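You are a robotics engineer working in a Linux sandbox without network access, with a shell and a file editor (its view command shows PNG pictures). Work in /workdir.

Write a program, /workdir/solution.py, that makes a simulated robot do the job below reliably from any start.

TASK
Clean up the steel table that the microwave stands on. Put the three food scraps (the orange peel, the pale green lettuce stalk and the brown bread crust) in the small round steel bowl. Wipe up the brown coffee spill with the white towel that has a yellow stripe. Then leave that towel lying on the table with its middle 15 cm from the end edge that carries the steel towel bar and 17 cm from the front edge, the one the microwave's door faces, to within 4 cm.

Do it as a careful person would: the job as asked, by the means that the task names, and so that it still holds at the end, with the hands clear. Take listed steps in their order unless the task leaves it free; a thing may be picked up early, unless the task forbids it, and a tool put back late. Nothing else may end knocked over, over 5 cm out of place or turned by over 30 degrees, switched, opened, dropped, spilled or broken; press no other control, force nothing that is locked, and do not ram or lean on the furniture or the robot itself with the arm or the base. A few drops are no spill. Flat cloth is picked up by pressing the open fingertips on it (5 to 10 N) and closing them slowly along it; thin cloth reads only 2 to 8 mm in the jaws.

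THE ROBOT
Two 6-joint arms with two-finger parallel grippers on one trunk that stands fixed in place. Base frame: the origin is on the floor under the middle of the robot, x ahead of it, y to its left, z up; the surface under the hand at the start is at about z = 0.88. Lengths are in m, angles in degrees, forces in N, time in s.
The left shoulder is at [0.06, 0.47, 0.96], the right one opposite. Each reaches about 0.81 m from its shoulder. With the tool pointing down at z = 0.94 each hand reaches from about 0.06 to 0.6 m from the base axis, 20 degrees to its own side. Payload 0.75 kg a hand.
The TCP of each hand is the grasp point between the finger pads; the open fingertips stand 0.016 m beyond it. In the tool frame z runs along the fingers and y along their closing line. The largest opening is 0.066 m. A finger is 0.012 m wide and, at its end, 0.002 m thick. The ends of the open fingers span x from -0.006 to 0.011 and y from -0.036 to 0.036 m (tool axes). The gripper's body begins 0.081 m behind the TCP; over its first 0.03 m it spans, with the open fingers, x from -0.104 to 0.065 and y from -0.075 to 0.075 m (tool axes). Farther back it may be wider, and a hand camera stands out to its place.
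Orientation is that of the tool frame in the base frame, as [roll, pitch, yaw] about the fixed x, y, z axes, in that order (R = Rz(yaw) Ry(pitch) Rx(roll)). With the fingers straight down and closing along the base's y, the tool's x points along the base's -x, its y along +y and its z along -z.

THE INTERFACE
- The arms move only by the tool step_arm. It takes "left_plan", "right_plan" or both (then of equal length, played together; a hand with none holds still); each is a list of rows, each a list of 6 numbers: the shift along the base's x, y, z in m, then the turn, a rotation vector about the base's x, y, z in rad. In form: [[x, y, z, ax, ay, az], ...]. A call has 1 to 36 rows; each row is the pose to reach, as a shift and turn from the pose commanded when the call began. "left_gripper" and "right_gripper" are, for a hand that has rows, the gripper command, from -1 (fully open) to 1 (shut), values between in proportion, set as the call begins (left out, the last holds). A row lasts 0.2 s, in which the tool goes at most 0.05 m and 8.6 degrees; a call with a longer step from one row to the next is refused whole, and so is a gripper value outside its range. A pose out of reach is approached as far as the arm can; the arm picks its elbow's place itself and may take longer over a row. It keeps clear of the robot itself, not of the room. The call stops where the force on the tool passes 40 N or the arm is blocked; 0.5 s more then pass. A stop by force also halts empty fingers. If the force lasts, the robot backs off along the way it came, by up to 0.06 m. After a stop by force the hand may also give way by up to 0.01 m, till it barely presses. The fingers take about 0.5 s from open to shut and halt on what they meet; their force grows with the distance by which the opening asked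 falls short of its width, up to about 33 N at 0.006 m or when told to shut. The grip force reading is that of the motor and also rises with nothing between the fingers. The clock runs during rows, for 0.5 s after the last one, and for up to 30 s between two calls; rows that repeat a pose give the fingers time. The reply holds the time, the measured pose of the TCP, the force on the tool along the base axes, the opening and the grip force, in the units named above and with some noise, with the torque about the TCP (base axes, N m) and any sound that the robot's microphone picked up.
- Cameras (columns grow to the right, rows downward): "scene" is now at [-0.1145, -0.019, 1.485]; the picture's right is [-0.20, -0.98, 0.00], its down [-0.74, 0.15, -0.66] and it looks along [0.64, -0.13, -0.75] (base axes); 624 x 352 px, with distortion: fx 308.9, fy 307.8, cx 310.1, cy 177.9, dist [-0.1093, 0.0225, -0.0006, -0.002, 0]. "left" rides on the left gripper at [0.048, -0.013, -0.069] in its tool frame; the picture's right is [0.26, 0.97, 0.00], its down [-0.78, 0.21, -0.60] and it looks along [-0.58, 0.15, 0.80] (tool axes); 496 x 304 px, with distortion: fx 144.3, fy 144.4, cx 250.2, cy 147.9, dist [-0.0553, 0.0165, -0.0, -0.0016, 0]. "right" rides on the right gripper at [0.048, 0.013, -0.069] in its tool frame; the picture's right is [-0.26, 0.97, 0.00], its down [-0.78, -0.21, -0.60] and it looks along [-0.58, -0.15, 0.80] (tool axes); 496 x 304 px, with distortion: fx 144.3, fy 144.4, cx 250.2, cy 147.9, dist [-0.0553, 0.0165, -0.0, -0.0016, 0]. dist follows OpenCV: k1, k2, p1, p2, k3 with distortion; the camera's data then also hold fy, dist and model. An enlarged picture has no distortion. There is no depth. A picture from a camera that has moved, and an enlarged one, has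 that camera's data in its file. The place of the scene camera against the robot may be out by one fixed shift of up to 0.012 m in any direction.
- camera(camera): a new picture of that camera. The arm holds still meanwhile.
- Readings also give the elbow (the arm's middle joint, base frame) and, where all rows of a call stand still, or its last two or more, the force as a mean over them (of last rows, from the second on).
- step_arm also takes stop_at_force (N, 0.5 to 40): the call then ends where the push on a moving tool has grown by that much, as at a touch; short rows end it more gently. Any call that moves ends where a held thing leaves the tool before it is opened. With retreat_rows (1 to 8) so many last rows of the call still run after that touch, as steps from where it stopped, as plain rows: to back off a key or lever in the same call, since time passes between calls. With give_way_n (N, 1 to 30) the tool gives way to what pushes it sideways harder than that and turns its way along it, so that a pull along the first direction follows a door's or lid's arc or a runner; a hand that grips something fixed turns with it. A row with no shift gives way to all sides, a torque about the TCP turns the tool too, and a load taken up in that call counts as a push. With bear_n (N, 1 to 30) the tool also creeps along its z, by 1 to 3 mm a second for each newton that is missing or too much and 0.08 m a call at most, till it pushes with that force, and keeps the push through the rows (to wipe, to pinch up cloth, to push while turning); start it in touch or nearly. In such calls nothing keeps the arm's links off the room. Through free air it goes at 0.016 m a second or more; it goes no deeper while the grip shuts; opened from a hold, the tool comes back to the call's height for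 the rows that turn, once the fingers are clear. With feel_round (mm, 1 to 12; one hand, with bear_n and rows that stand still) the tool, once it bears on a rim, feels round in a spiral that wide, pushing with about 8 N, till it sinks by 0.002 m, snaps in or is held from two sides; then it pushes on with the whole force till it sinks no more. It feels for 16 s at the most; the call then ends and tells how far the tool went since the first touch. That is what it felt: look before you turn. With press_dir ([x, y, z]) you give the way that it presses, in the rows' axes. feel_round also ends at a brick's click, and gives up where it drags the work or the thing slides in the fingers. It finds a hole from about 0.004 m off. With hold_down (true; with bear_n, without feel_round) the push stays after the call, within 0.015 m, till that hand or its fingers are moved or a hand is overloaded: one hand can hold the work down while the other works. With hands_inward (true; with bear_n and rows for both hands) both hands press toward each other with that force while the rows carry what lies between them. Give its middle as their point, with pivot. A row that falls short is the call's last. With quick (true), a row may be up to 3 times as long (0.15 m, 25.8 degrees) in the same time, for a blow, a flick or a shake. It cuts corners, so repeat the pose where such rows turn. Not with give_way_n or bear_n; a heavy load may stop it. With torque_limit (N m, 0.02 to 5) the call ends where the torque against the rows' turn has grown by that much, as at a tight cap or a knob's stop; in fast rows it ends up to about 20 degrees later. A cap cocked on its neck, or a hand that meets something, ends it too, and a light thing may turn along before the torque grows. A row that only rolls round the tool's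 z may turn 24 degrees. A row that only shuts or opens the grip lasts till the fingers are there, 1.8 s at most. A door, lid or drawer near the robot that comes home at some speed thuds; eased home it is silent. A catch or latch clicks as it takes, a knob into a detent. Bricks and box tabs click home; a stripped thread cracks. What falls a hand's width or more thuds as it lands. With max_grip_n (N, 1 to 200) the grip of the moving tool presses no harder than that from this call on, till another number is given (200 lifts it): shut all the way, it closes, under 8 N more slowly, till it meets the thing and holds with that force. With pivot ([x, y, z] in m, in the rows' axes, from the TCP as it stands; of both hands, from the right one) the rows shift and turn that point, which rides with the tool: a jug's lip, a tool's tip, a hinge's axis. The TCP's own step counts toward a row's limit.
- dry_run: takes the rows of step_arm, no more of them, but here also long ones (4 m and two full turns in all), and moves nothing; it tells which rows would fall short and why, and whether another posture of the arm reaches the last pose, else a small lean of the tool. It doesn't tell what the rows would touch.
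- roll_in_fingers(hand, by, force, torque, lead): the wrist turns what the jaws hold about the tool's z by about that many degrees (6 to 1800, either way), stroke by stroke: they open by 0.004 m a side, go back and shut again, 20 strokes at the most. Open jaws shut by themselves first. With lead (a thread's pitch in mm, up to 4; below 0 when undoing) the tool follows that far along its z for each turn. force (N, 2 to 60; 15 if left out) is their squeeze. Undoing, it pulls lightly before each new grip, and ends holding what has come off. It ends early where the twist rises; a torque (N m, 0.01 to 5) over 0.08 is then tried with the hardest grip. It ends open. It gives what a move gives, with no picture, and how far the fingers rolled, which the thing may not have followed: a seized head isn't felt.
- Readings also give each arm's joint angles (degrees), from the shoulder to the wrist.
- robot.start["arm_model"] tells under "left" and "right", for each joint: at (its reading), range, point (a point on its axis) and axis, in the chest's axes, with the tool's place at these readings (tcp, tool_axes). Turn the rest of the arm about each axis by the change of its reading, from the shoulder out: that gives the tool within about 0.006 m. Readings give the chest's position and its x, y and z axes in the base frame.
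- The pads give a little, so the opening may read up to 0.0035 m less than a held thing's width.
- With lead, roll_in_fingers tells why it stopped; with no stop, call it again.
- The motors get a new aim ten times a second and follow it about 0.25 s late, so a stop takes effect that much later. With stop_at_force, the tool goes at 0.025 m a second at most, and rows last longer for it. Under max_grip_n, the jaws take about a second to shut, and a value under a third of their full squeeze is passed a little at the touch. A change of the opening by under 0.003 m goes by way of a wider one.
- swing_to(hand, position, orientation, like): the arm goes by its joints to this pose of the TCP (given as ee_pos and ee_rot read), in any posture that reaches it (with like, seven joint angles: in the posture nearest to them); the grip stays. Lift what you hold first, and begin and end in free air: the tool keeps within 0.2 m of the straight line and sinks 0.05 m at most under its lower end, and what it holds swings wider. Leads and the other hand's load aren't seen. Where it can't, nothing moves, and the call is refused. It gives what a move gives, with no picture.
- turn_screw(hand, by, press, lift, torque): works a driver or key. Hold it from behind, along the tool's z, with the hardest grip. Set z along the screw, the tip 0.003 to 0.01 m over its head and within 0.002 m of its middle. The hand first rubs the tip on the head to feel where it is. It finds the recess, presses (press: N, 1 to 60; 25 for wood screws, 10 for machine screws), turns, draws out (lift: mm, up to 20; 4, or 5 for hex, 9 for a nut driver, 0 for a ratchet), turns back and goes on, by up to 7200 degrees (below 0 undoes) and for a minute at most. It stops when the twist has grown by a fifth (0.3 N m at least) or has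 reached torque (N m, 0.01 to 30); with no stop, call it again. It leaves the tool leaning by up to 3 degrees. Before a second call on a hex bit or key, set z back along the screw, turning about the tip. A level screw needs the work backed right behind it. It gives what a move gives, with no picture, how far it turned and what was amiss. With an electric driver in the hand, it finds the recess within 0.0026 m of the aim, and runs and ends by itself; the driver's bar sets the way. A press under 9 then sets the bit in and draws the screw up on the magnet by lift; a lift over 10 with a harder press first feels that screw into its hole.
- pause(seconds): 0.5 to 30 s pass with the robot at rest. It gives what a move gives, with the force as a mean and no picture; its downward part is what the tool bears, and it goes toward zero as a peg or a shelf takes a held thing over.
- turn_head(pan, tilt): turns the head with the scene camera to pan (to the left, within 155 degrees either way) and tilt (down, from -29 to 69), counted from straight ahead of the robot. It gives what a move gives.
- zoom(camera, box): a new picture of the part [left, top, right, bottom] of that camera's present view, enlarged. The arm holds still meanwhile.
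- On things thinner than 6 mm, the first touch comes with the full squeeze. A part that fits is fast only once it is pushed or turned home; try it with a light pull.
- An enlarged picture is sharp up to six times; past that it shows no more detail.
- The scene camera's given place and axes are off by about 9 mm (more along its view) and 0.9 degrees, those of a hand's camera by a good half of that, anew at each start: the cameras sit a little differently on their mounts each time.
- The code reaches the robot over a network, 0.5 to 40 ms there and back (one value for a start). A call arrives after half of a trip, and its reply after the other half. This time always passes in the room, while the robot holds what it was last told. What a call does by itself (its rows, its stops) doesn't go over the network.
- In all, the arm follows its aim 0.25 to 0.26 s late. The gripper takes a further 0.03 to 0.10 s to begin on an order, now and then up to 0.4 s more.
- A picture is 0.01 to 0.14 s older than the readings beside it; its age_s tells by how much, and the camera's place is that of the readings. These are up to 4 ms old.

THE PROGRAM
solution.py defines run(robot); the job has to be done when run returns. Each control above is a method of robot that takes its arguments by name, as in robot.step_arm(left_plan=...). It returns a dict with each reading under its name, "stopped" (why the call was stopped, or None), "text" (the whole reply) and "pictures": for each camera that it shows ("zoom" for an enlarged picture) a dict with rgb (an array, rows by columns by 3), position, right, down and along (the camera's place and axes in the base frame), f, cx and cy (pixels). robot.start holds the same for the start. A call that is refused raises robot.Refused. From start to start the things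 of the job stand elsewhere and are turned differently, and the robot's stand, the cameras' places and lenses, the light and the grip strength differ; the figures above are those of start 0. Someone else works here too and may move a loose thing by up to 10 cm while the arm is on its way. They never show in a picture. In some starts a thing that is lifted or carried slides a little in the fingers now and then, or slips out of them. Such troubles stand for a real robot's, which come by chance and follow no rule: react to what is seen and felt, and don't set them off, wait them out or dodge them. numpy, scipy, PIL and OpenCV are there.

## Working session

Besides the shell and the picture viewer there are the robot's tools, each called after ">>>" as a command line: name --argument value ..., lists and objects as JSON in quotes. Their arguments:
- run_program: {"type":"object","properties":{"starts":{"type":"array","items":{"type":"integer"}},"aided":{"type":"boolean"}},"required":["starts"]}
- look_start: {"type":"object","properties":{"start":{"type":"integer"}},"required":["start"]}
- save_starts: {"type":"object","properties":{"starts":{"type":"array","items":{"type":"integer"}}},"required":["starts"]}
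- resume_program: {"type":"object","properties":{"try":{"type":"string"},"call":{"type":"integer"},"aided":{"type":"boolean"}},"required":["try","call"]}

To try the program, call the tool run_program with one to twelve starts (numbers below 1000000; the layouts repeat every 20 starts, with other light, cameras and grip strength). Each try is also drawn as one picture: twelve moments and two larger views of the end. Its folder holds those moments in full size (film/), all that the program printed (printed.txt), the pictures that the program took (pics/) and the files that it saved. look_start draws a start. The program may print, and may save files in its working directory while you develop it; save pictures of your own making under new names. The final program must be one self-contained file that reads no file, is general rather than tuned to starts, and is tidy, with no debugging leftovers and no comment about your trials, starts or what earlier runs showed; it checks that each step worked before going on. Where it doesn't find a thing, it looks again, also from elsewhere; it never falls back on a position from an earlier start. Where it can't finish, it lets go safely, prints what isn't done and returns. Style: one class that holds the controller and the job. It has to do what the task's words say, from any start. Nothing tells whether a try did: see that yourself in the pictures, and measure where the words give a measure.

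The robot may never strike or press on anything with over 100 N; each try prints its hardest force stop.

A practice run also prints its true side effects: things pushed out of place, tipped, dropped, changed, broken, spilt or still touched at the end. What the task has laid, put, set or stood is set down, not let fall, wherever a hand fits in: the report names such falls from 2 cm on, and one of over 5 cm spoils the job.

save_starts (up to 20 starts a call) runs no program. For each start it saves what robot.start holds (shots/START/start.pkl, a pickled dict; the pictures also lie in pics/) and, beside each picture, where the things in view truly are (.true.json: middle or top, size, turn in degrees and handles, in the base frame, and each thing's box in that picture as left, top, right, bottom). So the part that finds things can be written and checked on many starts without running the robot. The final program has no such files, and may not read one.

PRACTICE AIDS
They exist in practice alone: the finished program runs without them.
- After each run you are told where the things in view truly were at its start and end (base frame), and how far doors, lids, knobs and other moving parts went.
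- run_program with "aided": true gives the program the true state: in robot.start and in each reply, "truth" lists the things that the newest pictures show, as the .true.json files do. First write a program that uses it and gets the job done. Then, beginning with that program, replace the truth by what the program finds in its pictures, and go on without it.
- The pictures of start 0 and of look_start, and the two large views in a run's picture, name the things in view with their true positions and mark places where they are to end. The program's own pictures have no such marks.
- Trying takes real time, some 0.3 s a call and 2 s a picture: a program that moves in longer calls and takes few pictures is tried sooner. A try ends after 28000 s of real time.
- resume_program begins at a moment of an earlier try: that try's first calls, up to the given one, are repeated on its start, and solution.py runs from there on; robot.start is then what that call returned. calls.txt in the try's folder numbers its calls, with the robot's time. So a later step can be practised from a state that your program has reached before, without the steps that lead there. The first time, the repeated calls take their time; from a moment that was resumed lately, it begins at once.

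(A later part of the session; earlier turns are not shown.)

```bash
cd /workdir; cat dev/p6_towel.py dev/p7_job.py dev/debug_tail.py; cat dev/log.sh dev/brief.sh dev/ed.py
```

```text
    # ------------------------------------------------------------------ the towel

    def pinch_towel(self, hand, pose):
        """Press the open fingertips on the towel's middle and close them slowly along it."""
        self.set_opening(hand, FULL_OPENING, max_grip_n=200)
        over_stripe = -0.045 * self.towel["inward"] - 0.04 * self.unit(pose[3])
        self.travel(hand, pose + np.r_[over_stripe, 0.09, 0, 0], self.towel, 0.012)
        self.check_towel(hand)
        self.follow(hand, [pose + HOVER * UP], 0.02)
        self.settle(hand, pose + HOVER * UP, 0.008)
        self.sink(hand, pose)
        push, roll = PINCH_TRIES[self.failed_pinches % len(PINCH_TRIES)]
        if roll:
            self.play(hand, np.r_[0, 0, 0, np.radians(roll) * self.unit(pose[3]), 0][None])
        self.failed_pinches += 1
        self.set_opening(hand, FULL_OPENING, rows=10, bear_n=push, press_dir=DOWN)
        for opening in (0.05, 0.033, 0.016, 0, 0):
            self.set_opening(hand, opening, rows=3, bear_n=push, press_dir=DOWN)
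        self.check_pinch(hand)
        self.failed_pinches -= 1

    def check_pinch(self, hand):
        if not 0.0015 < self.reading(hand, "grip_width") < 0.025:
            raise Trouble("the towel is not between the fingers")

    def release_towel(self, hand):
        """Opening the fingers where they rest spreads the fold out again."""
        self.set_opening(hand, FULL_OPENING, rows=5)
        self.rise(hand, TABLE_Z + 0.08 - self.pose(hand)[2])

    def slide_towel(self, hand, pose, path):
        """Pinch the towel, slide its middle along a path of (u, v) under light pressure, and let go."""
        pose = pose + np.r_[self.switch_to(hand), 0, 0, 0]
        self.pinch_towel(hand, pose)
        offset = self.pose(hand)[:2] - self.towel["xy"]
        square = pose[3] - self.wrap(self.towel["turn"] - self.bearing(self.axes[1]), 90)
        for places in np.array_split(self.to_base(path) + offset, max(len(path) // 2, 1)):
            height = self.pose(hand)[2]
            self.follow(hand, [np.r_[xy, height, square, pose[4]] for xy in places], 0.016, led=False,
                        bear_n=5, press_dir=DOWN)
            self.check_pinch(hand)
        self.release_towel(hand)

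    def wipe_path(self, stain):
        """Strokes to and fro over a stain, ending where the towel leaves the spill's place in view."""
        low, high = stain.min(axis=0), stain.max(axis=0)
        spread = max((high[0] - low[0]) / 2 - 0.02, 0.01)
        lanes = np.maximum((low[0] + high[0]) / 2 + spread * np.array([0, 1, -1, 0.5, -0.5, 1, -1, 0]), 0.09)
        near, far = max(low[1] - 0.045, 0.11), high[1] + 0.035
        aside = self.spill[:, 1].min() - 0.115
        if aside < 0.08:
            aside = self.spill[:, 1].max() + 0.115
        return np.array([[u, v] for u in lanes for v in (near, far)] + [[lanes[-1], near], [lanes[-1], aside]])

    def find_towel_again(self):
        if not self.survey(lambda: self.towel and self.spill is not None):
            raise Trouble("the towel or the spill was not found")

    def wipe_spill(self):
        self.find_towel_again()
        clean, stain = self.clean_tints(), self.spill
        for _ in range(5):
            path = self.wipe_path(stain)
            wiped = self.attempt(self.slide_towel, *self.plan_pinch(path), path)
            self.find_towel_again()
            if wiped:
                stain = self.find_stain(clean)
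            if stain is None:
                return
        raise Trouble("coffee is still on the table")

    def lay_towel(self):
        for tolerance in (0.012, 0.018, 0.022, 0.026, 0.03, 0.034):
            if not self.survey(lambda: self.towel):
                raise Trouble("the towel was not found")
            if np.linalg.norm(self.to_table(self.towel["xy"]) - TOWEL_GOAL) < tolerance:
                return
            self.attempt(self.slide_towel, *self.plan_pinch([TOWEL_GOAL]), [TOWEL_GOAL])
        raise Trouble("the towel is not in its place")

    # ------------------------------------------------------------------ the job

    def attempt(self, action, hand, *details):
        """Tell whether an action of a hand worked; if not, leave that hand empty and off the table."""
        try:
            action(hand, *details)
        except Trouble as trouble:
            print(f"Looking again, because {trouble}.")
            self.insist(self.free_hand, hand)
            return False
        return True

    def insist(self, action, hand):
        """Do something that the job cannot go on without; if it is stopped, try again from higher up."""
        for _ in range(2):
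            try:
                return action(hand)
            except Trouble as trouble:
                print(f"Trying again, because {trouble}.")
                self.play(hand, np.array([[0, 0, 0.012, 0, 0, 0], [0, 0, 0.024, 0, 0, 0]]))
        return action(hand)

    def free_hand(self, hand):
        """Put back the scrap that the hand still holds, open it and lift it off the table."""
        if self.load[hand] is not None and self.holds(hand):
            self.rise(hand, CARRY_Z - self.pose(hand)[2] if self.pose(hand)[2] > TABLE_Z + 0.025 else 0.02)
            self.set_down(hand, self.load[hand]["from"])
        if self.load[hand] is None and self.opening[hand] == 0:
            self.set_opening(hand, FULL_OPENING, rows=5)
        self.load[hand] = None
        self.rise(hand, TABLE_Z + 0.045 - self.pose(hand)[2])

    def withdraw(self):
        for hand in HANDS:
            for step in (self.free_hand, self.park):
                try:
                    self.insist(step, hand)
                except Trouble as trouble:
                    print(f"The {hand} hand is not clear, because {trouble}.")

    def run(self):
        steps = {"putting the scraps in the bowl": self.clear_scraps, "leaving the bowl in its place": self.return_bowl,
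                 "wiping up the spill": self.wipe_spill, "laying the towel in its place": self.lay_towel}
        try:
            self.get_ready()
        except Trouble as trouble:
            print(f"Not done: {', '.join(steps)}, because {trouble}.")
            return
        for name, step in steps.items():
            try:
                step()
                print(f"Done: {name}.")
            except Trouble as trouble:
                print(f"Not done: {name}, because {trouble}.")
            self.withdraw()


def run(robot):
    TableCleaner(robot).run()


import time as _time, traceback as _tb
_log=open('log.txt','w'); np.set_printoptions(precision=4,suppress=True,linewidth=250)
def LOG(*a): print(*a,file=_log,flush=True)
class _Proxy:
    def __init__(s,r): s._r=r; s.start=r.start; s.Refused=r.Refused; s.n=0
    def __getattr__(s,name):
        f=getattr(s._r,name)
        def g(**kw):
            s.n+=1; r=f(**kw)
            if name=='step_arm':
                h='left' if 'left_plan' in kw else 'right'; p=np.array(kw[h+'_plan'])
                extra=[l for l in r['text'].split('\n') if not l.startswith(('t:','stops so far','left_','right_','chest','head pan','left joints','right joints'))]
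                LOG(f"  #{s.n} t{r['t']:.1f} {h[0]} n{len(p)} d{(p[-1,:3]*1e3).round(0)}",{k:(round(v,2) if isinstance(v,float) else v) for k,v in kw.items() if 'plan' not in k and k!='press_dir'} or '',r[h+'_ee_pos'],r[h+'_ee_rot'],'F',r[h+'_contact_force'],'w',r[h+'_grip_width'],r[h+'_grip_force'],'STOP '+str(r['stopped'])[:75] if r['stopped'] else '',' '.join(x for x in extra if not x.startswith('stopped'))[:160])
            else: LOG(f"  #{s.n} {name} {kw}")
            if name in('camera','zoom'):
                import json as _j
                for k,p in r['pictures'].items():
                    cv2.imwrite(f'c{s.n:03d}_{k}.png',p['rgb'][...,::-1]); _j.dump({a:(b.tolist() if isinstance(b,np.ndarray) else b) for a,b in p.items() if a!='rgb'},open(f'c{s.n:03d}_{k}.json','w'))
            if name in('camera','zoom') and r.get('truth'):
                LOG('      truth',[(t['name'][:6],t['centre'],t.get('yaw')) for t in r['truth'] if 'micro' not in t['name']])
            return r
        return g
def _short(x):
    if isinstance(x,dict): return 'pic' if 'rgb' in x else {k:_short(v) for k,v in x.items() if k not in('shape','inward')}
    if isinstance(x,(list,tuple)): return [_short(v) for v in x]
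    if isinstance(x,np.ndarray): return x.round(4).tolist() if x.size<8 else f'arr{x.shape}'
    if isinstance(x,(float,np.floating)): return round(float(x),4)
    if callable(x): return 'fn'
    if isinstance(x,np.bool_): return bool(x)
    return x
def _trace(name,after=None):
    f=getattr(TableCleaner,name,None)
    if f is None: return
    def g(self,*a,**k):
        try: r=f(self,*a,**k)
        except Trouble as e:
            LOG(name,'TROUBLE',e); raise
        LOG(name,_short(a),'->',_short(r),_short(after(self)) if after else ''); return r
    setattr(TableCleaner,name,g)
_trace('locate_table',lambda s:(s.corner,s.axes[1],s.microwave)); _trace('survey',lambda s:(s.bowl,s.towel,s.scraps))
_trace('put_in_bowl',lambda s:[p[0] for p in s.in_bowl]); _trace('lay_towel',lambda s:s.to_table(s.towel['xy'])); _trace('check_bowl',lambda s:s.bowl); _trace('check_scrap',lambda s:s.head_error[:2]); _trace('calibrate',lambda s:{h:np.degrees(s.offsets[h][[0,3,4,5]]).round(1) for h in HANDS}); _trace('level_head',lambda s:np.degrees(s.head_error[3:]).round(2))
for _n in 'choose_scrap plan_room slide_bowl switch_to pick_up set_down free_hand travel pinch_towel find_stain check_towel find_towel release_towel plan_pinch plan_drop_ sink'.split(): _trace(_n)
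_fb=TableCleaner.find_bowl
def _fb2(self,pic,near,span):
    r=_fb(self,pic,near,span); LOG('   find_bowl',_short(near),span,'->',_short(r)); return r
TableCleaner.find_bowl=_fb2
_lo=TableCleaner.sink
def _lo2(self,hand,pose):
    if self.load[hand] is not None and self.bowl and np.linalg.norm(pose[:2]-self.bowl['xy'])<0.06:
        LOG('ABOVE',hand,_short(self.pose(hand)),_short(self.bowl['xy'])); self.robot.camera(camera=hand)
    return _lo(self,hand,pose)
TableCleaner.sink=_lo2
def run(robot):
    t=_time.time(); p=_Proxy(robot); c=TableCleaner(p)
    try: c.run()
    except Exception: print(_tb.format_exc()[-900:])
    print('real',round(_time.time()-t),'sim',c.readings['t'],'calls',p.n)
#!/bin/bash
# usage: log.sh run from to  (call numbers)
awk -v a=$2 -v b=$3 '/^  #/{n=substr($1,2)+0} n>=a&&n<=b' /workdir/runs/$1/log.txt | grep -v -E '^      truth|find_towel|#[0-9]+ (zoom|camera)' | sed -E "s/, 'size': \[[0-9., ]*\], 'whole': True, 'green': (True|False)//g; s/ -> None//; s/'xy': //g; s/'turn': //g" | cut -c1-${4:-210}
#!/bin/bash
# usage: brief.sh run from to thing(6 letters) [width]
awk -v a=$2 -v b=$3 '/^  #/{n=substr($1,2)+0} n>=a&&n<=b' /workdir/runs/$1/log.txt | grep -v -E "find_bowl|^calibrate|^survey|find_towel|^free_hand|^travel|#[0-9]+ (zoom|camera)" | sed -E "s/, 'size': \[[0-9., ]*\], 'whole': (True|False)//g; s/ -> None//; s/'xy': //g; s/'turn': //g; s/truth.*\('$4', (\[[^]]*\], [-0-9.a-zA-Z]*).*/   $4 \1/" | grep -v "truth" | uniq | awk '/bear_n.: 3/{b=$0; k++; next} {if(k){print b, "(x" k ")"; k=0} print}' | cut -c1-${5:-175}
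def sub(path,a,b):
    s=open('/workdir/dev/'+path).read(); assert s.count(a)==1,(path,s.count(a),a); open('/workdir/dev/'+path,'w').write(s.replace(a,b))
def swap(path,first,following,new):
    """replace from the line starting `first` up to `following` (None = end)"""
    s=open('/workdir/dev/'+path).read(); i=s.index(first); j=len(s) if following is None else s.index(following,i+1)
    open('/workdir/dev/'+path,'w').write(s[:i]+new+s[j:])
```

```bash
cd /workdir; for s in 1 3 6 7 12 138 158 178; do echo "== $s"; cat runs/023_start$s/printed.txt; grep -n TROUBLE runs/023_start$s/log.txt | head; done
```

```text
== 1
Looking again, because the fingers closed on nothing.
Done: putting the scraps in the bowl.
Done: leaving the bowl in its place.
Done: wiping up the spill.
Looking again, because the towel is no longer where it was.
Looking again, because the towel is no longer where it was.
Looking again, because the towel is no longer where it was.
Looking again, because the towel is no longer where it was.
Looking again, because the towel is no longer where it was.
Not done: laying the towel in its place, because the towel is not in its place.
real 1168 sim 591.6 calls 330
203:pick_up TROUBLE the fingers closed on nothing
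466:check_towel TROUBLE the towel is no longer where it was
467:pinch_towel TROUBLE the towel is no longer where it was
534:check_towel TROUBLE the towel is no longer where it was
535:pinch_towel TROUBLE the towel is no longer where it was
602:check_towel TROUBLE the towel is no longer where it was
603:pinch_towel TROUBLE the towel is no longer where it was
670:check_towel TROUBLE the towel is no longer where it was
671:pinch_towel TROUBLE the towel is no longer where it was
738:check_towel TROUBLE the towel is no longer where it was
== 3
Looking again, because the fingers closed on nothing.
Done: putting the scraps in the bowl.
Done: leaving the bowl in its place.
Done: wiping up the spill.
Done: laying the towel in its place.
real 650 sim 356.1 calls 205
66:pick_up TROUBLE the fingers closed on nothing
== 6
Looking again, because the fingers closed on nothing.
Done: putting the scraps in the bowl.
Done: leaving the bowl in its place.
Done: wiping up the spill.
Done: laying the towel in its place.
real 659 sim 375.5 calls 218
139:pick_up TROUBLE the fingers closed on nothing
== 7
Looking again, because the fingers closed on nothing.
Looking again, because the bowl is out of reach.
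Done: putting the scraps in the bowl.
Done: leaving the bowl in its place.
Done: wiping up the spill.
Done: laying the towel in its place.
real 888 sim 553.5 calls 332
188:pick_up TROUBLE the fingers closed on nothing
352:put_in_bowl TROUBLE the bowl is out of reach
== 12
Done: putting the scraps in the bowl.
Done: leaving the bowl in its place.
Done: wiping up the spill.
Done: laying the towel in its place.
real 652 sim 308.5 calls 189
== 138
Looking again, because the fingers touched something above the table.
Looking again, because the scrap found no room in the bowl.
Done: putting the scraps in the bowl.
Done: leaving the bowl in its place.
Done: wiping up the spill.
Done: laying the towel in its place.
real 941 sim 564.0 calls 332
142:pick_up TROUBLE the fingers touched something above the table
229:put_in_bowl TROUBLE the scrap found no room in the bowl
== 158
Done: putting the scraps in the bowl.
Done: leaving the bowl in its place.
Done: wiping up the spill.
Done: laying the towel in its place.
real 718 sim 406.2 calls 235
== 178
Looking again, because a scrap is no longer where it was.
Done: putting the scraps in the bowl.
Done: leaving the bowl in its place.
Done: wiping up the spill.
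Done: laying the towel in its place.
real 759 sim 442.6 calls 247
114:check_scrap TROUBLE a scrap is no longer where it was
115:pick_up TROUBLE a scrap is no longer where it was
```

```bash
cd /workdir; for x in "1 203" "3 66" "6 139" "7 188"; do set -- $x; echo "== $1"; sed -n "$(( $2 - 24 )),$(( $2 + 14 ))p" runs/023_start$1/log.txt | grep -v -E "find_towel|find_bowl|^calibrate|#[0-9]+ (zoom|camera)" | sed -E "s/, 'size': \[[0-9., ]*\], 'whole': (True|False)//g; s/ -> None//; s/'xy': //g; s/'turn': //g; s/\('(dish t|towel|coffee|steel |prep b|yellow)[^)]*\),? ?//g" | uniq | cut -c1-260; done
```

```text
== 1
  #94 t150.7 r n34 d[ 172.  559. -207.]  [0.3115, -0.1564, 0.9623] [-179.2, 0.2, -122.9] F [-8.6, -11.9, -3.0] w 0.066 0.2  
travel ['right', [0.312, -0.1579, 0.961, 59.6984, 0.0], {[0.312, -0.1579], 59.6984}] 
      truth [('orange', [0.31, -0.163, 0.887], -118.0), ('soup b', [0.447, 0.008, 0.906], -73.0), ('lettuc', [0.426, 0.021, 0.9], -130.0), ('bread ', [0.448, -0.008, 0.9], -39.0), ('oil bo', [0.43, 0.53, 1.083], -90.0), ('dip cu', [0.37, 0.7, 0.898], -90.0), (
check_scrap ['right', {[0.3096, -0.1592], 61.5396}] [0.02, 0.0132]
  #97 t152.8 r n4 d[ -2.  -5. -36.]  [0.3124, -0.157, 0.9312] [-179.7, 0.7, -120.5] F [1.8, 3.1, 6.4] w 0.066 0.1  
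      truth [('orange', [0.283, -0.216, 0.887], -119.0), ('soup b', [0.447, 0.008, 0.906], -73.0), ('lettuc', [0.426, 0.021, 0.9], -130.0), ('bread ', [0.448, -0.008, 0.9], -39.0), ('oil bo', [0.43, 0.53, 1.083], -90.0), ('dip cu', [0.37, 0.7, 0.898], -90.0), 
      truth [('orange', [0.28, -0.222, 0.887], -119.0), ('soup b', [0.447, 0.008, 0.906], -73.0), ('lettuc', [0.426, 0.021, 0.9], -130.0), ('bread ', [0.448, -0.008, 0.9], -39.0), ('oil bo', [0.43, 0.53, 1.083], -90.0), ('dip cu', [0.37, 0.7, 0.898], -90.0), (
check_scrap ['right', {[0.3096, -0.1592], 61.5396}] [0.02, 0.0132]
  #100 t154.6 r n5 d[ 1. -1.  0.] {'bear_n': 3} [0.3136, -0.1575, 0.9231] [-179.7, 0.8, -120.5] F [2.1, 2.5, 6.4] w 0.066 0.1  
  #101 t156.1 r n5 d[-0. -0.  0.] {'bear_n': 3} [0.313, -0.1584, 0.9157] [-179.7, 0.9, -120.5] F [1.8, 2.4, 7.2] w 0.066 0.2  
  #102 t157.6 r n5 d[0. 0. 0.] {'bear_n': 3} [0.3134, -0.1581, 0.908] [-179.7, 0.8, -120.5] F [1.8, 2.1, 6.2] w 0.066 0.1  
  #103 t158.7 r n3 d[0. 0. 0.] {'bear_n': 3} [0.3135, -0.158, 0.9029] [-179.7, 0.8, -120.5] F [2.1, 2.9, 5.9] w 0.066 0.0  
  #104 t159.8 r n3 d[0. 0. 0.] {'bear_n': 3} [0.3134, -0.1581, 0.8997] [-179.7, 0.7, -120.6] F [1.6, 1.2, 6.0] w 0.066 0.1  
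  #105 t160.9 r n3 d[0. 0. 0.] {'bear_n': 3} [0.3137, -0.158, 0.8955] [-179.7, 0.8, -120.6] F [2.1, 3.2, 5.7] w 0.066 0.0  
sink ['right', [0.3096, -0.1592, 0.896, 61.5396, 0.0]] -> -0.0005 
  #106 t161.7 r n1 d[0. 0. 2.]  [0.3137, -0.158, 0.8953] [-179.7, 0.9, -120.6] F [0.9, 1.9, 5.9] w 0.066 0.1  
  #107 t166.4 r n6 d[0. 0. 0.] {'max_grip_n': 15, 'right_gripper': 1.0} [0.3145, -0.1593, 0.8952] [-179.7, 0.8, -120.8] F [-0.5, -2.3, 3.2] w 0.0 21.4  
pick_up TROUBLE the fingers closed on nothing
  #108 t168.3 r n5 d[0. 0. 0.] {'right_gripper': -1.0} [0.3125, -0.1573, 0.8955] [-179.9, 1.0, -120.7] F [2.0, 3.3, 4.6] w 0.0657 0.1  
  #109 t169.6 r n4 d[ 2.  2. 40.]  [0.3126, -0.1599, 0.9192] [-179.5, -0.3, -120.6] F [-1.0, -2.1, -9.3] w 0.0657 0.1  
free_hand ['right'] 
  #110 t177.2 r n35 d[-170. -551.  239.]  [0.1487, -0.7105, 1.1718] [-177.7, 2.0, 108.0] F [5.2, -8.7, 9.1] w 0.0657 0.2  
      truth [('orange', [0.272, -0.237, 0.887], -119.0), ('soup b', [0.447, 0.008, 0.906], -73.0), ('lettuc', [0.426, 0.021, 0.9], -130.0), ('bread ', [0.448, -0.008, 0.9], -39.0), ('oil bo', [0.43, 0.53, 1.083], -90.0), ('dip cu', [0.37, 0.7, 0.898], -90.0), 
survey ['fn'] -> [{[0.2715, -0.2321], 59.8348}] [{[0.4488, 0.008]}, {[0.3475, -0.3953], 177.6179, 'size': [0.18, 0.152]}, [{[0.2715, -0.2321], 59.8348}]]
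plan_room [] 
== 3
  #17 t30.1 r n17 d[ 49.  19. -60.]  [0.4406, -0.1235, 0.9609] [-179.5, -0.7, 139.0] F [-17.4, -14.6, -3.3] w 0.066 0.1  
travel ['right', [0.446, -0.1316, 0.961, -43.2061, 0.0], {[0.446, -0.1316], 136.7939}] 
      truth [('orange', [0.439, -0.126, 0.887], -43.0), ('soup b', [0.573, -0.065, 0.906], 69.0), ('lettuc', [0.534, -0.252, 0.888], -2.0), ('bread ', [0.692, -0.272, 0.889], 61.0), ]
check_scrap ['right', {[0.4455, -0.1326], 137.2004}] [0.0178, -0.007]
  #20 t32.2 r n4 d[ -4.  -7. -37.]  [0.4398, -0.1293, 0.9255] [-179.2, -1.9, 138.2] F [2.6, 3.8, 3.1] w 0.066 0.1  
      truth [('orange', [0.429, -0.183, 0.887], -43.0), ('soup b', [0.573, -0.065, 0.906], 69.0), ('lettuc', [0.534, -0.252, 0.888], -2.0), ('bread ', [0.692, -0.272, 0.889], 61.0), ]
check_scrap ['right', {[0.4455, -0.1326], 137.2004}] [0.0178, -0.007]
  #23 t34.1 r n5 d[1. 2. 0.] {'bear_n': 3} [0.4415, -0.128, 0.9185] [-179.6, -1.9, 138.1] F [3.4, 2.9, 6.2] w 0.066 0.1  
  #24 t35.7 r n5 d[-0.  1.  0.] {'bear_n': 3} [0.4419, -0.1278, 0.9068] [-179.6, -1.9, 138.0] F [3.9, 3.2, 6.4] w 0.066 0.0  
  #25 t36.8 r n3 d[0. 0. 0.] {'bear_n': 3} [0.4416, -0.1277, 0.9003] [-179.5, -2.0, 138.0] F [3.1, 1.8, 5.7] w 0.066 0.1  
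  #26 t38.0 r n3 d[0. 0. 0.] {'bear_n': 3} [0.4419, -0.1273, 0.8998] [-179.7, -1.9, 138.0] F [5.8, 5.3, 10.3] w 0.066 0.0  
  #27 t39.1 r n3 d[0. 0. 0.] {'bear_n': 3} [0.4419, -0.1273, 0.8996] [-179.7, -1.9, 138.0] F [11.1, 9.2, 11.8] w 0.066 0.0  
  #28 t40.3 r n3 d[0. 0. 0.] {'bear_n': 3} [0.4419, -0.1274, 0.8996] [-179.7, -1.9, 138.0] F [1.3, 1.2, 6.2] w 0.066 0.0  
sink ['right', [0.4455, -0.1326, 0.896, -42.7996, 0.0]] -> 0.0036 
  #29 t41.1 r n1 d[0. 0. 4.]  [0.441, -0.1283, 0.8997] [-179.3, -2.0, 138.0] F [-3.4, -3.1, 0.9] w 0.0658 0.1  
  #30 t45.5 r n6 d[0. 0. 0.] {'max_grip_n': 15, 'right_gripper': 1.0} [0.4399, -0.1289, 0.8981] [-179.1, -2.1, 138.0] F [0.9, 1.6, 3.0] w 0.0 3.2  
pick_up TROUBLE the fingers closed on nothing
  #31 t47.4 r n5 d[0. 0. 0.] {'right_gripper': -1.0} [0.4399, -0.129, 0.8979] [-179.0, -2.1, 137.9] F [0.4, -0.2, 1.2] w 0.066 0.1  
  #32 t48.8 r n4 d[ 4.  4. 46.]  [0.4424, -0.1261, 0.9248] [179.6, -2.0, 138.1] F [-1.8, -1.5, -9.2] w 0.066 0.0  
free_hand ['right'] 
  #33 t56.6 r n36 d[-253. -559.  224.]  [0.1953, -0.6852, 1.1722] [176.9, -1.7, 123.7] F [7.4, -10.0, 11.1] w 0.066 0.0  
  #34 t57.7 r n2 d[-41. -22.   0.]  [0.1533, -0.7071, 1.1715] [177.0, -1.4, 113.0] F [4.5, -8.9, 10.2] w 0.066 0.1  
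      truth [('orange', [0.432, -0.185, 0.887], -43.0), ('soup b', [0.573, -0.065, 0.906], 69.0), ('lettuc', [0.534, -0.252, 0.888], -2.0), ('bread ', [0.692, -0.272, 0.889], 61.0), ]
survey ['fn'] -> [{[0.697, -0.277], 151.558}, {[0.5404, -0.2561], 177.9792}, {[0.4383, -0.1895], 135.7771}] [{[0.5761, -0.0738]}, {[0.3976, -0.3187], 134.4096, 'size': [0.18, 0.152]}, [{[0.697, -0.277], 151.558}, {[0.5404, -0.2561], 177.9792}, {[0.4383, -0.189
== 6
      truth [('orange', [0.401, 0.176, 0.894], -39.0), ('soup b', [0.398, 0.18, 0.906], 166.0), ('lettuc', [0.427, -0.058, 0.888], 31.0), ('bread ', [0.503, 0.041, 0.889], 132.0), ('oil bo', [0.43, 0.63, 1.083], -90.0), ('oil bo', [0.43, 0.63, 0.984], -90.0), 
check_scrap ['right', {[0.432, -0.045], 31.6913}] [-0.0017, 0.0029]
  #60 t102.3 r n5 d[ 20.  24. -56.]  [0.4296, -0.0634, 0.963] [-176.2, 11.8, -147.4] F [-13.5, -17.5, -3.5] w 0.0661 0.1  
travel ['right', [0.4221, -0.0511, 0.9629, 31.6913, 12.0], {[0.432, -0.045], 31.6913}] 
      truth [('orange', [0.401, 0.176, 0.894], -39.0), ('soup b', [0.398, 0.18, 0.906], 166.0), ('lettuc', [0.417, -0.054, 0.888], 30.0), ('bread ', [0.503, 0.041, 0.889], 132.0), ('oil bo', [0.43, 0.63, 1.083], -90.0), ('oil bo', [0.43, 0.63, 0.984], -90.0), 
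      truth [('orange', [0.401, 0.176, 0.894], -39.0), ('soup b', [0.398, 0.18, 0.906], 166.0), ('lettuc', [0.374, -0.039, 0.888], 31.0), ('bread ', [0.503, 0.041, 0.889], 132.0), ('oil bo', [0.43, 0.63, 1.083], -90.0), ('oil bo', [0.43, 0.63, 0.984], -90.0), 
check_scrap ['right', {[0.4238, -0.0464], 30.9159}] [-0.0099, 0.0015]
  #63 t104.4 r n4 d[ -5.  -1. -39.]  [0.4286, -0.0619, 0.9281] [-176.0, 11.3, -148.1] F [3.7, 3.9, 6.8] w 0.0661 0.0  
      truth [('orange', [0.401, 0.176, 0.894], -39.0), ('soup b', [0.398, 0.18, 0.906], 166.0), ('lettuc', [0.357, -0.033, 0.888], 31.0), ('bread ', [0.503, 0.041, 0.889], 132.0), ('oil bo', [0.43, 0.63, 1.083], -90.0), ('oil bo', [0.43, 0.63, 0.984], -90.0), 
check_scrap ['right', {[0.4238, -0.0464], 30.9159}] [-0.0099, 0.0015]
  #66 t106.2 r n5 d[-0.  1.  0.] {'bear_n': 3} [0.4285, -0.0608, 0.914] [-176.0, 11.2, -148.1] F [3.8, 2.8, 6.1] w 0.0661 0.0  
  #67 t107.8 r n5 d[0. 0. 0.] {'bear_n': 3} [0.4281, -0.0609, 0.9014] [-176.0, 11.3, -148.1] F [3.5, 3.2, 6.1] w 0.0661 0.1  
  #68 t108.9 r n3 d[0. 0. 0.] {'bear_n': 3} [0.4281, -0.0605, 0.8946] [-176.0, 11.3, -148.1] F [1.4, 0.4, 7.8] w 0.0661 0.0  
sink ['right', [0.4218, -0.0475, 0.8979, 30.9159, 12.0]] -> -0.0031 
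  #69 t109.7 r n1 d[0. 0. 8.]  [0.4273, -0.0616, 0.8947] [-175.9, 10.9, -148.3] F [-10.0, -14.4, -2.5] w 0.0661 0.0  
  #70 t113.4 r n6 d[0. 0. 0.] {'max_grip_n': 15, 'right_gripper': 1.0} [0.4268, -0.0617, 0.8962] [-175.7, 10.7, -148.1] F [1.2, 0.5, 3.4] w 0.0 0.1  
pick_up TROUBLE the fingers closed on nothing
  #71 t115.3 r n5 d[0. 0. 0.] {'right_gripper': -1.0} [0.4266, -0.0614, 0.896] [-175.8, 10.6, -148.2] F [-5.1, -5.1, 0.5] w 0.0661 0.1  
  #72 t116.7 r n4 d[ 4.  5. 52.]  [0.4286, -0.0574, 0.9248] [-176.3, 11.1, -148.3] F [-2.1, -1.6, -9.3] w 0.0661 0.0  
free_hand ['right'] 
  #73 t124.5 r n36 d[-280. -644.  220.]  [0.1547, -0.7009, 1.1709] [-175.4, -0.1, 113.7] F [2.4, -4.3, 0.6] w 0.0661 0.1  
  #74 t125.2 r n1 d[-20.  -8.   0.]  [0.1335, -0.7078, 1.1706] [-175.5, -0.1, 108.6] F [1.7, -3.6, 1.1] w 0.0661 0.1  
      truth [('orange', [0.401, 0.176, 0.894], -39.0), ('soup b', [0.398, 0.18, 0.906], 166.0), ('lettuc', [0.357, -0.033, 0.888], 31.0), ('bread ', [0.503, 0.041, 0.889], 132.0), ('oil bo', [0.43, 0.63, 1.083], -90.0), ('oil bo', [0.43, 0.63, 0.984], -90.0), 
survey ['fn'] -> [{[0.5019, 0.0516], 130.649}, {[0.355, -0.0215], 30.9491}] [{[0.3982, 0.1892]}, {[0.3466, -0.288], 178.1416, 'size': [0.18, 0.152]}, [{[0.5019, 0.0516], 130.649}, {[0.355, -0.0215], 30.9491}]]
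== 7
check_scrap ['left', {[0.4525, -0.0432], 103.3068}] [0.0136, 0.0024]
  #84 t144.6 l n5 d[ 26.   7. -65.]  [0.4453, -0.0168, 0.9643] [-179.1, 33.1, 110.5] F [3.2, -4.5, 7.9] w 0.0659 0.1  
travel ['left', [0.4432, -0.0151, 0.9644, -71.6932, 32.0], {[0.4525, -0.0432], 103.3068}] 
      truth [('orange', [0.585, 0.079, 0.899], 49.0), ('soup b', [0.599, 0.093, 0.906], 133.0), ('lettuc', [0.457, -0.049, 0.888], -76.0), ('bread ', [0.552, -0.185, 0.889], -103.0), ]
check_scrap ['left', {[0.4564, -0.0409], 101.7283}] [0.0174, 0.0047]
  #87 t146.7 l n5 d[ 13. -28. -17.]  [0.4584, -0.0407, 0.9401] [-179.9, 33.9, 108.6] F [-19.7, 20.9, -4.2] w 0.0659 0.0  
      truth [('orange', [0.585, 0.079, 0.899], 49.0), ('soup b', [0.599, 0.093, 0.906], 133.0), ('lettuc', [0.513, -0.113, 0.888], -75.0), ('bread ', [0.552, -0.185, 0.889], -103.0), ]
check_scrap ['left', {[0.4564, -0.0409], 101.7283}] [0.0174, 0.0047]
  #90 t148.6 l n5 d[-3. -0.  0.] {'bear_n': 3} [0.4565, -0.0425, 0.9301] [180.0, 34.3, 108.4] F [7.1, -6.8, 6.7] w 0.0659 0.1  
  #91 t150.1 l n5 d[-3.  1.  0.] {'bear_n': 3} [0.4539, -0.0412, 0.915] [180.0, 34.3, 108.3] F [6.1, -7.4, 6.3] w 0.0659 0.1  
  #92 t151.5 l n4 d[0. 0. 0.] {'bear_n': 3} [0.4539, -0.0415, 0.907] [179.9, 34.4, 108.2] F [5.3, -5.4, 6.4] w 0.0659 0.1  
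  #93 t152.6 l n3 d[0. 0. 0.] {'bear_n': 3} [0.4542, -0.0417, 0.9041] [179.9, 34.5, 108.2] F [5.2, -5.1, 5.7] w 0.0659 0.0  
  #94 t153.8 l n3 d[0. 0. 0.] {'bear_n': 3} [0.4541, -0.0418, 0.9016] [179.9, 34.5, 108.2] F [4.7, -4.0, 6.4] w 0.0659 0.1  
sink ['left', [0.4547, -0.0354, 0.8994, -73.2717, 32.0]] -> 0.0004 
  #95 t154.5 l n1 d[0. 0. 7.]  [0.4533, -0.0411, 0.9009] [-179.9, 34.2, 108.2] F [-7.4, 7.7, 0.5] w 0.0659 0.0  
  #96 t159.3 l n6 d[0. 0. 0.] {'max_grip_n': 15, 'left_gripper': 1.0} [0.4535, -0.0405, 0.9002] [180.0, 34.1, 108.1] F [-3.2, 3.7, 1.2] w 0.0 25.7  
pick_up TROUBLE the fingers closed on nothing
  #97 t161.7 l n5 d[0. 0. 0.] {'left_gripper': -1.0} [0.4517, -0.0406, 0.901] [-179.7, 33.8, 108.1] F [-5.1, 6.6, -0.8] w 0.0656 0.1  
  #98 t162.8 l n3 d[ 5. -6. 59.]  [0.4565, -0.0456, 0.9314] [179.8, 34.6, 107.8] F [-2.4, 2.9, -9.1] w 0.0656 0.1  
free_hand ['left'] 
  #99 t170.6 l n36 d[-253.  727.  203.]  [0.2095, 0.6805, 1.1697] [175.1, 3.0, -125.2] F [8.1, 8.0, 11.7] w 0.0656 0.0  
  #100 t171.8 l n3 d[-59.  32.   0.]  [0.1483, 0.7128, 1.1695] [175.6, 3.8, -109.9] F [5.1, 10.2, 12.6] w 0.0656 0.1  
      truth [('orange', [0.585, 0.079, 0.899], 49.0), ('soup b', [0.599, 0.093, 0.906], 133.0), ('lettuc', [0.513, -0.113, 0.888], -75.0), ('bread ', [0.552, -0.185, 0.889], -103.0), ]
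survey ['fn'] -> [{[0.5507, -0.1766], 167.1043}, {[0.5112, -0.1052], 103.8599}] [{[0.5945, 0.0949]}, {[0.3883, -0.1649], 134.4887, 'size': [0.18, 0.152]}, [{[0.5507, -0.1766], 167.1043}, {[0.5112, -0.1052], 103.8599}]]
```

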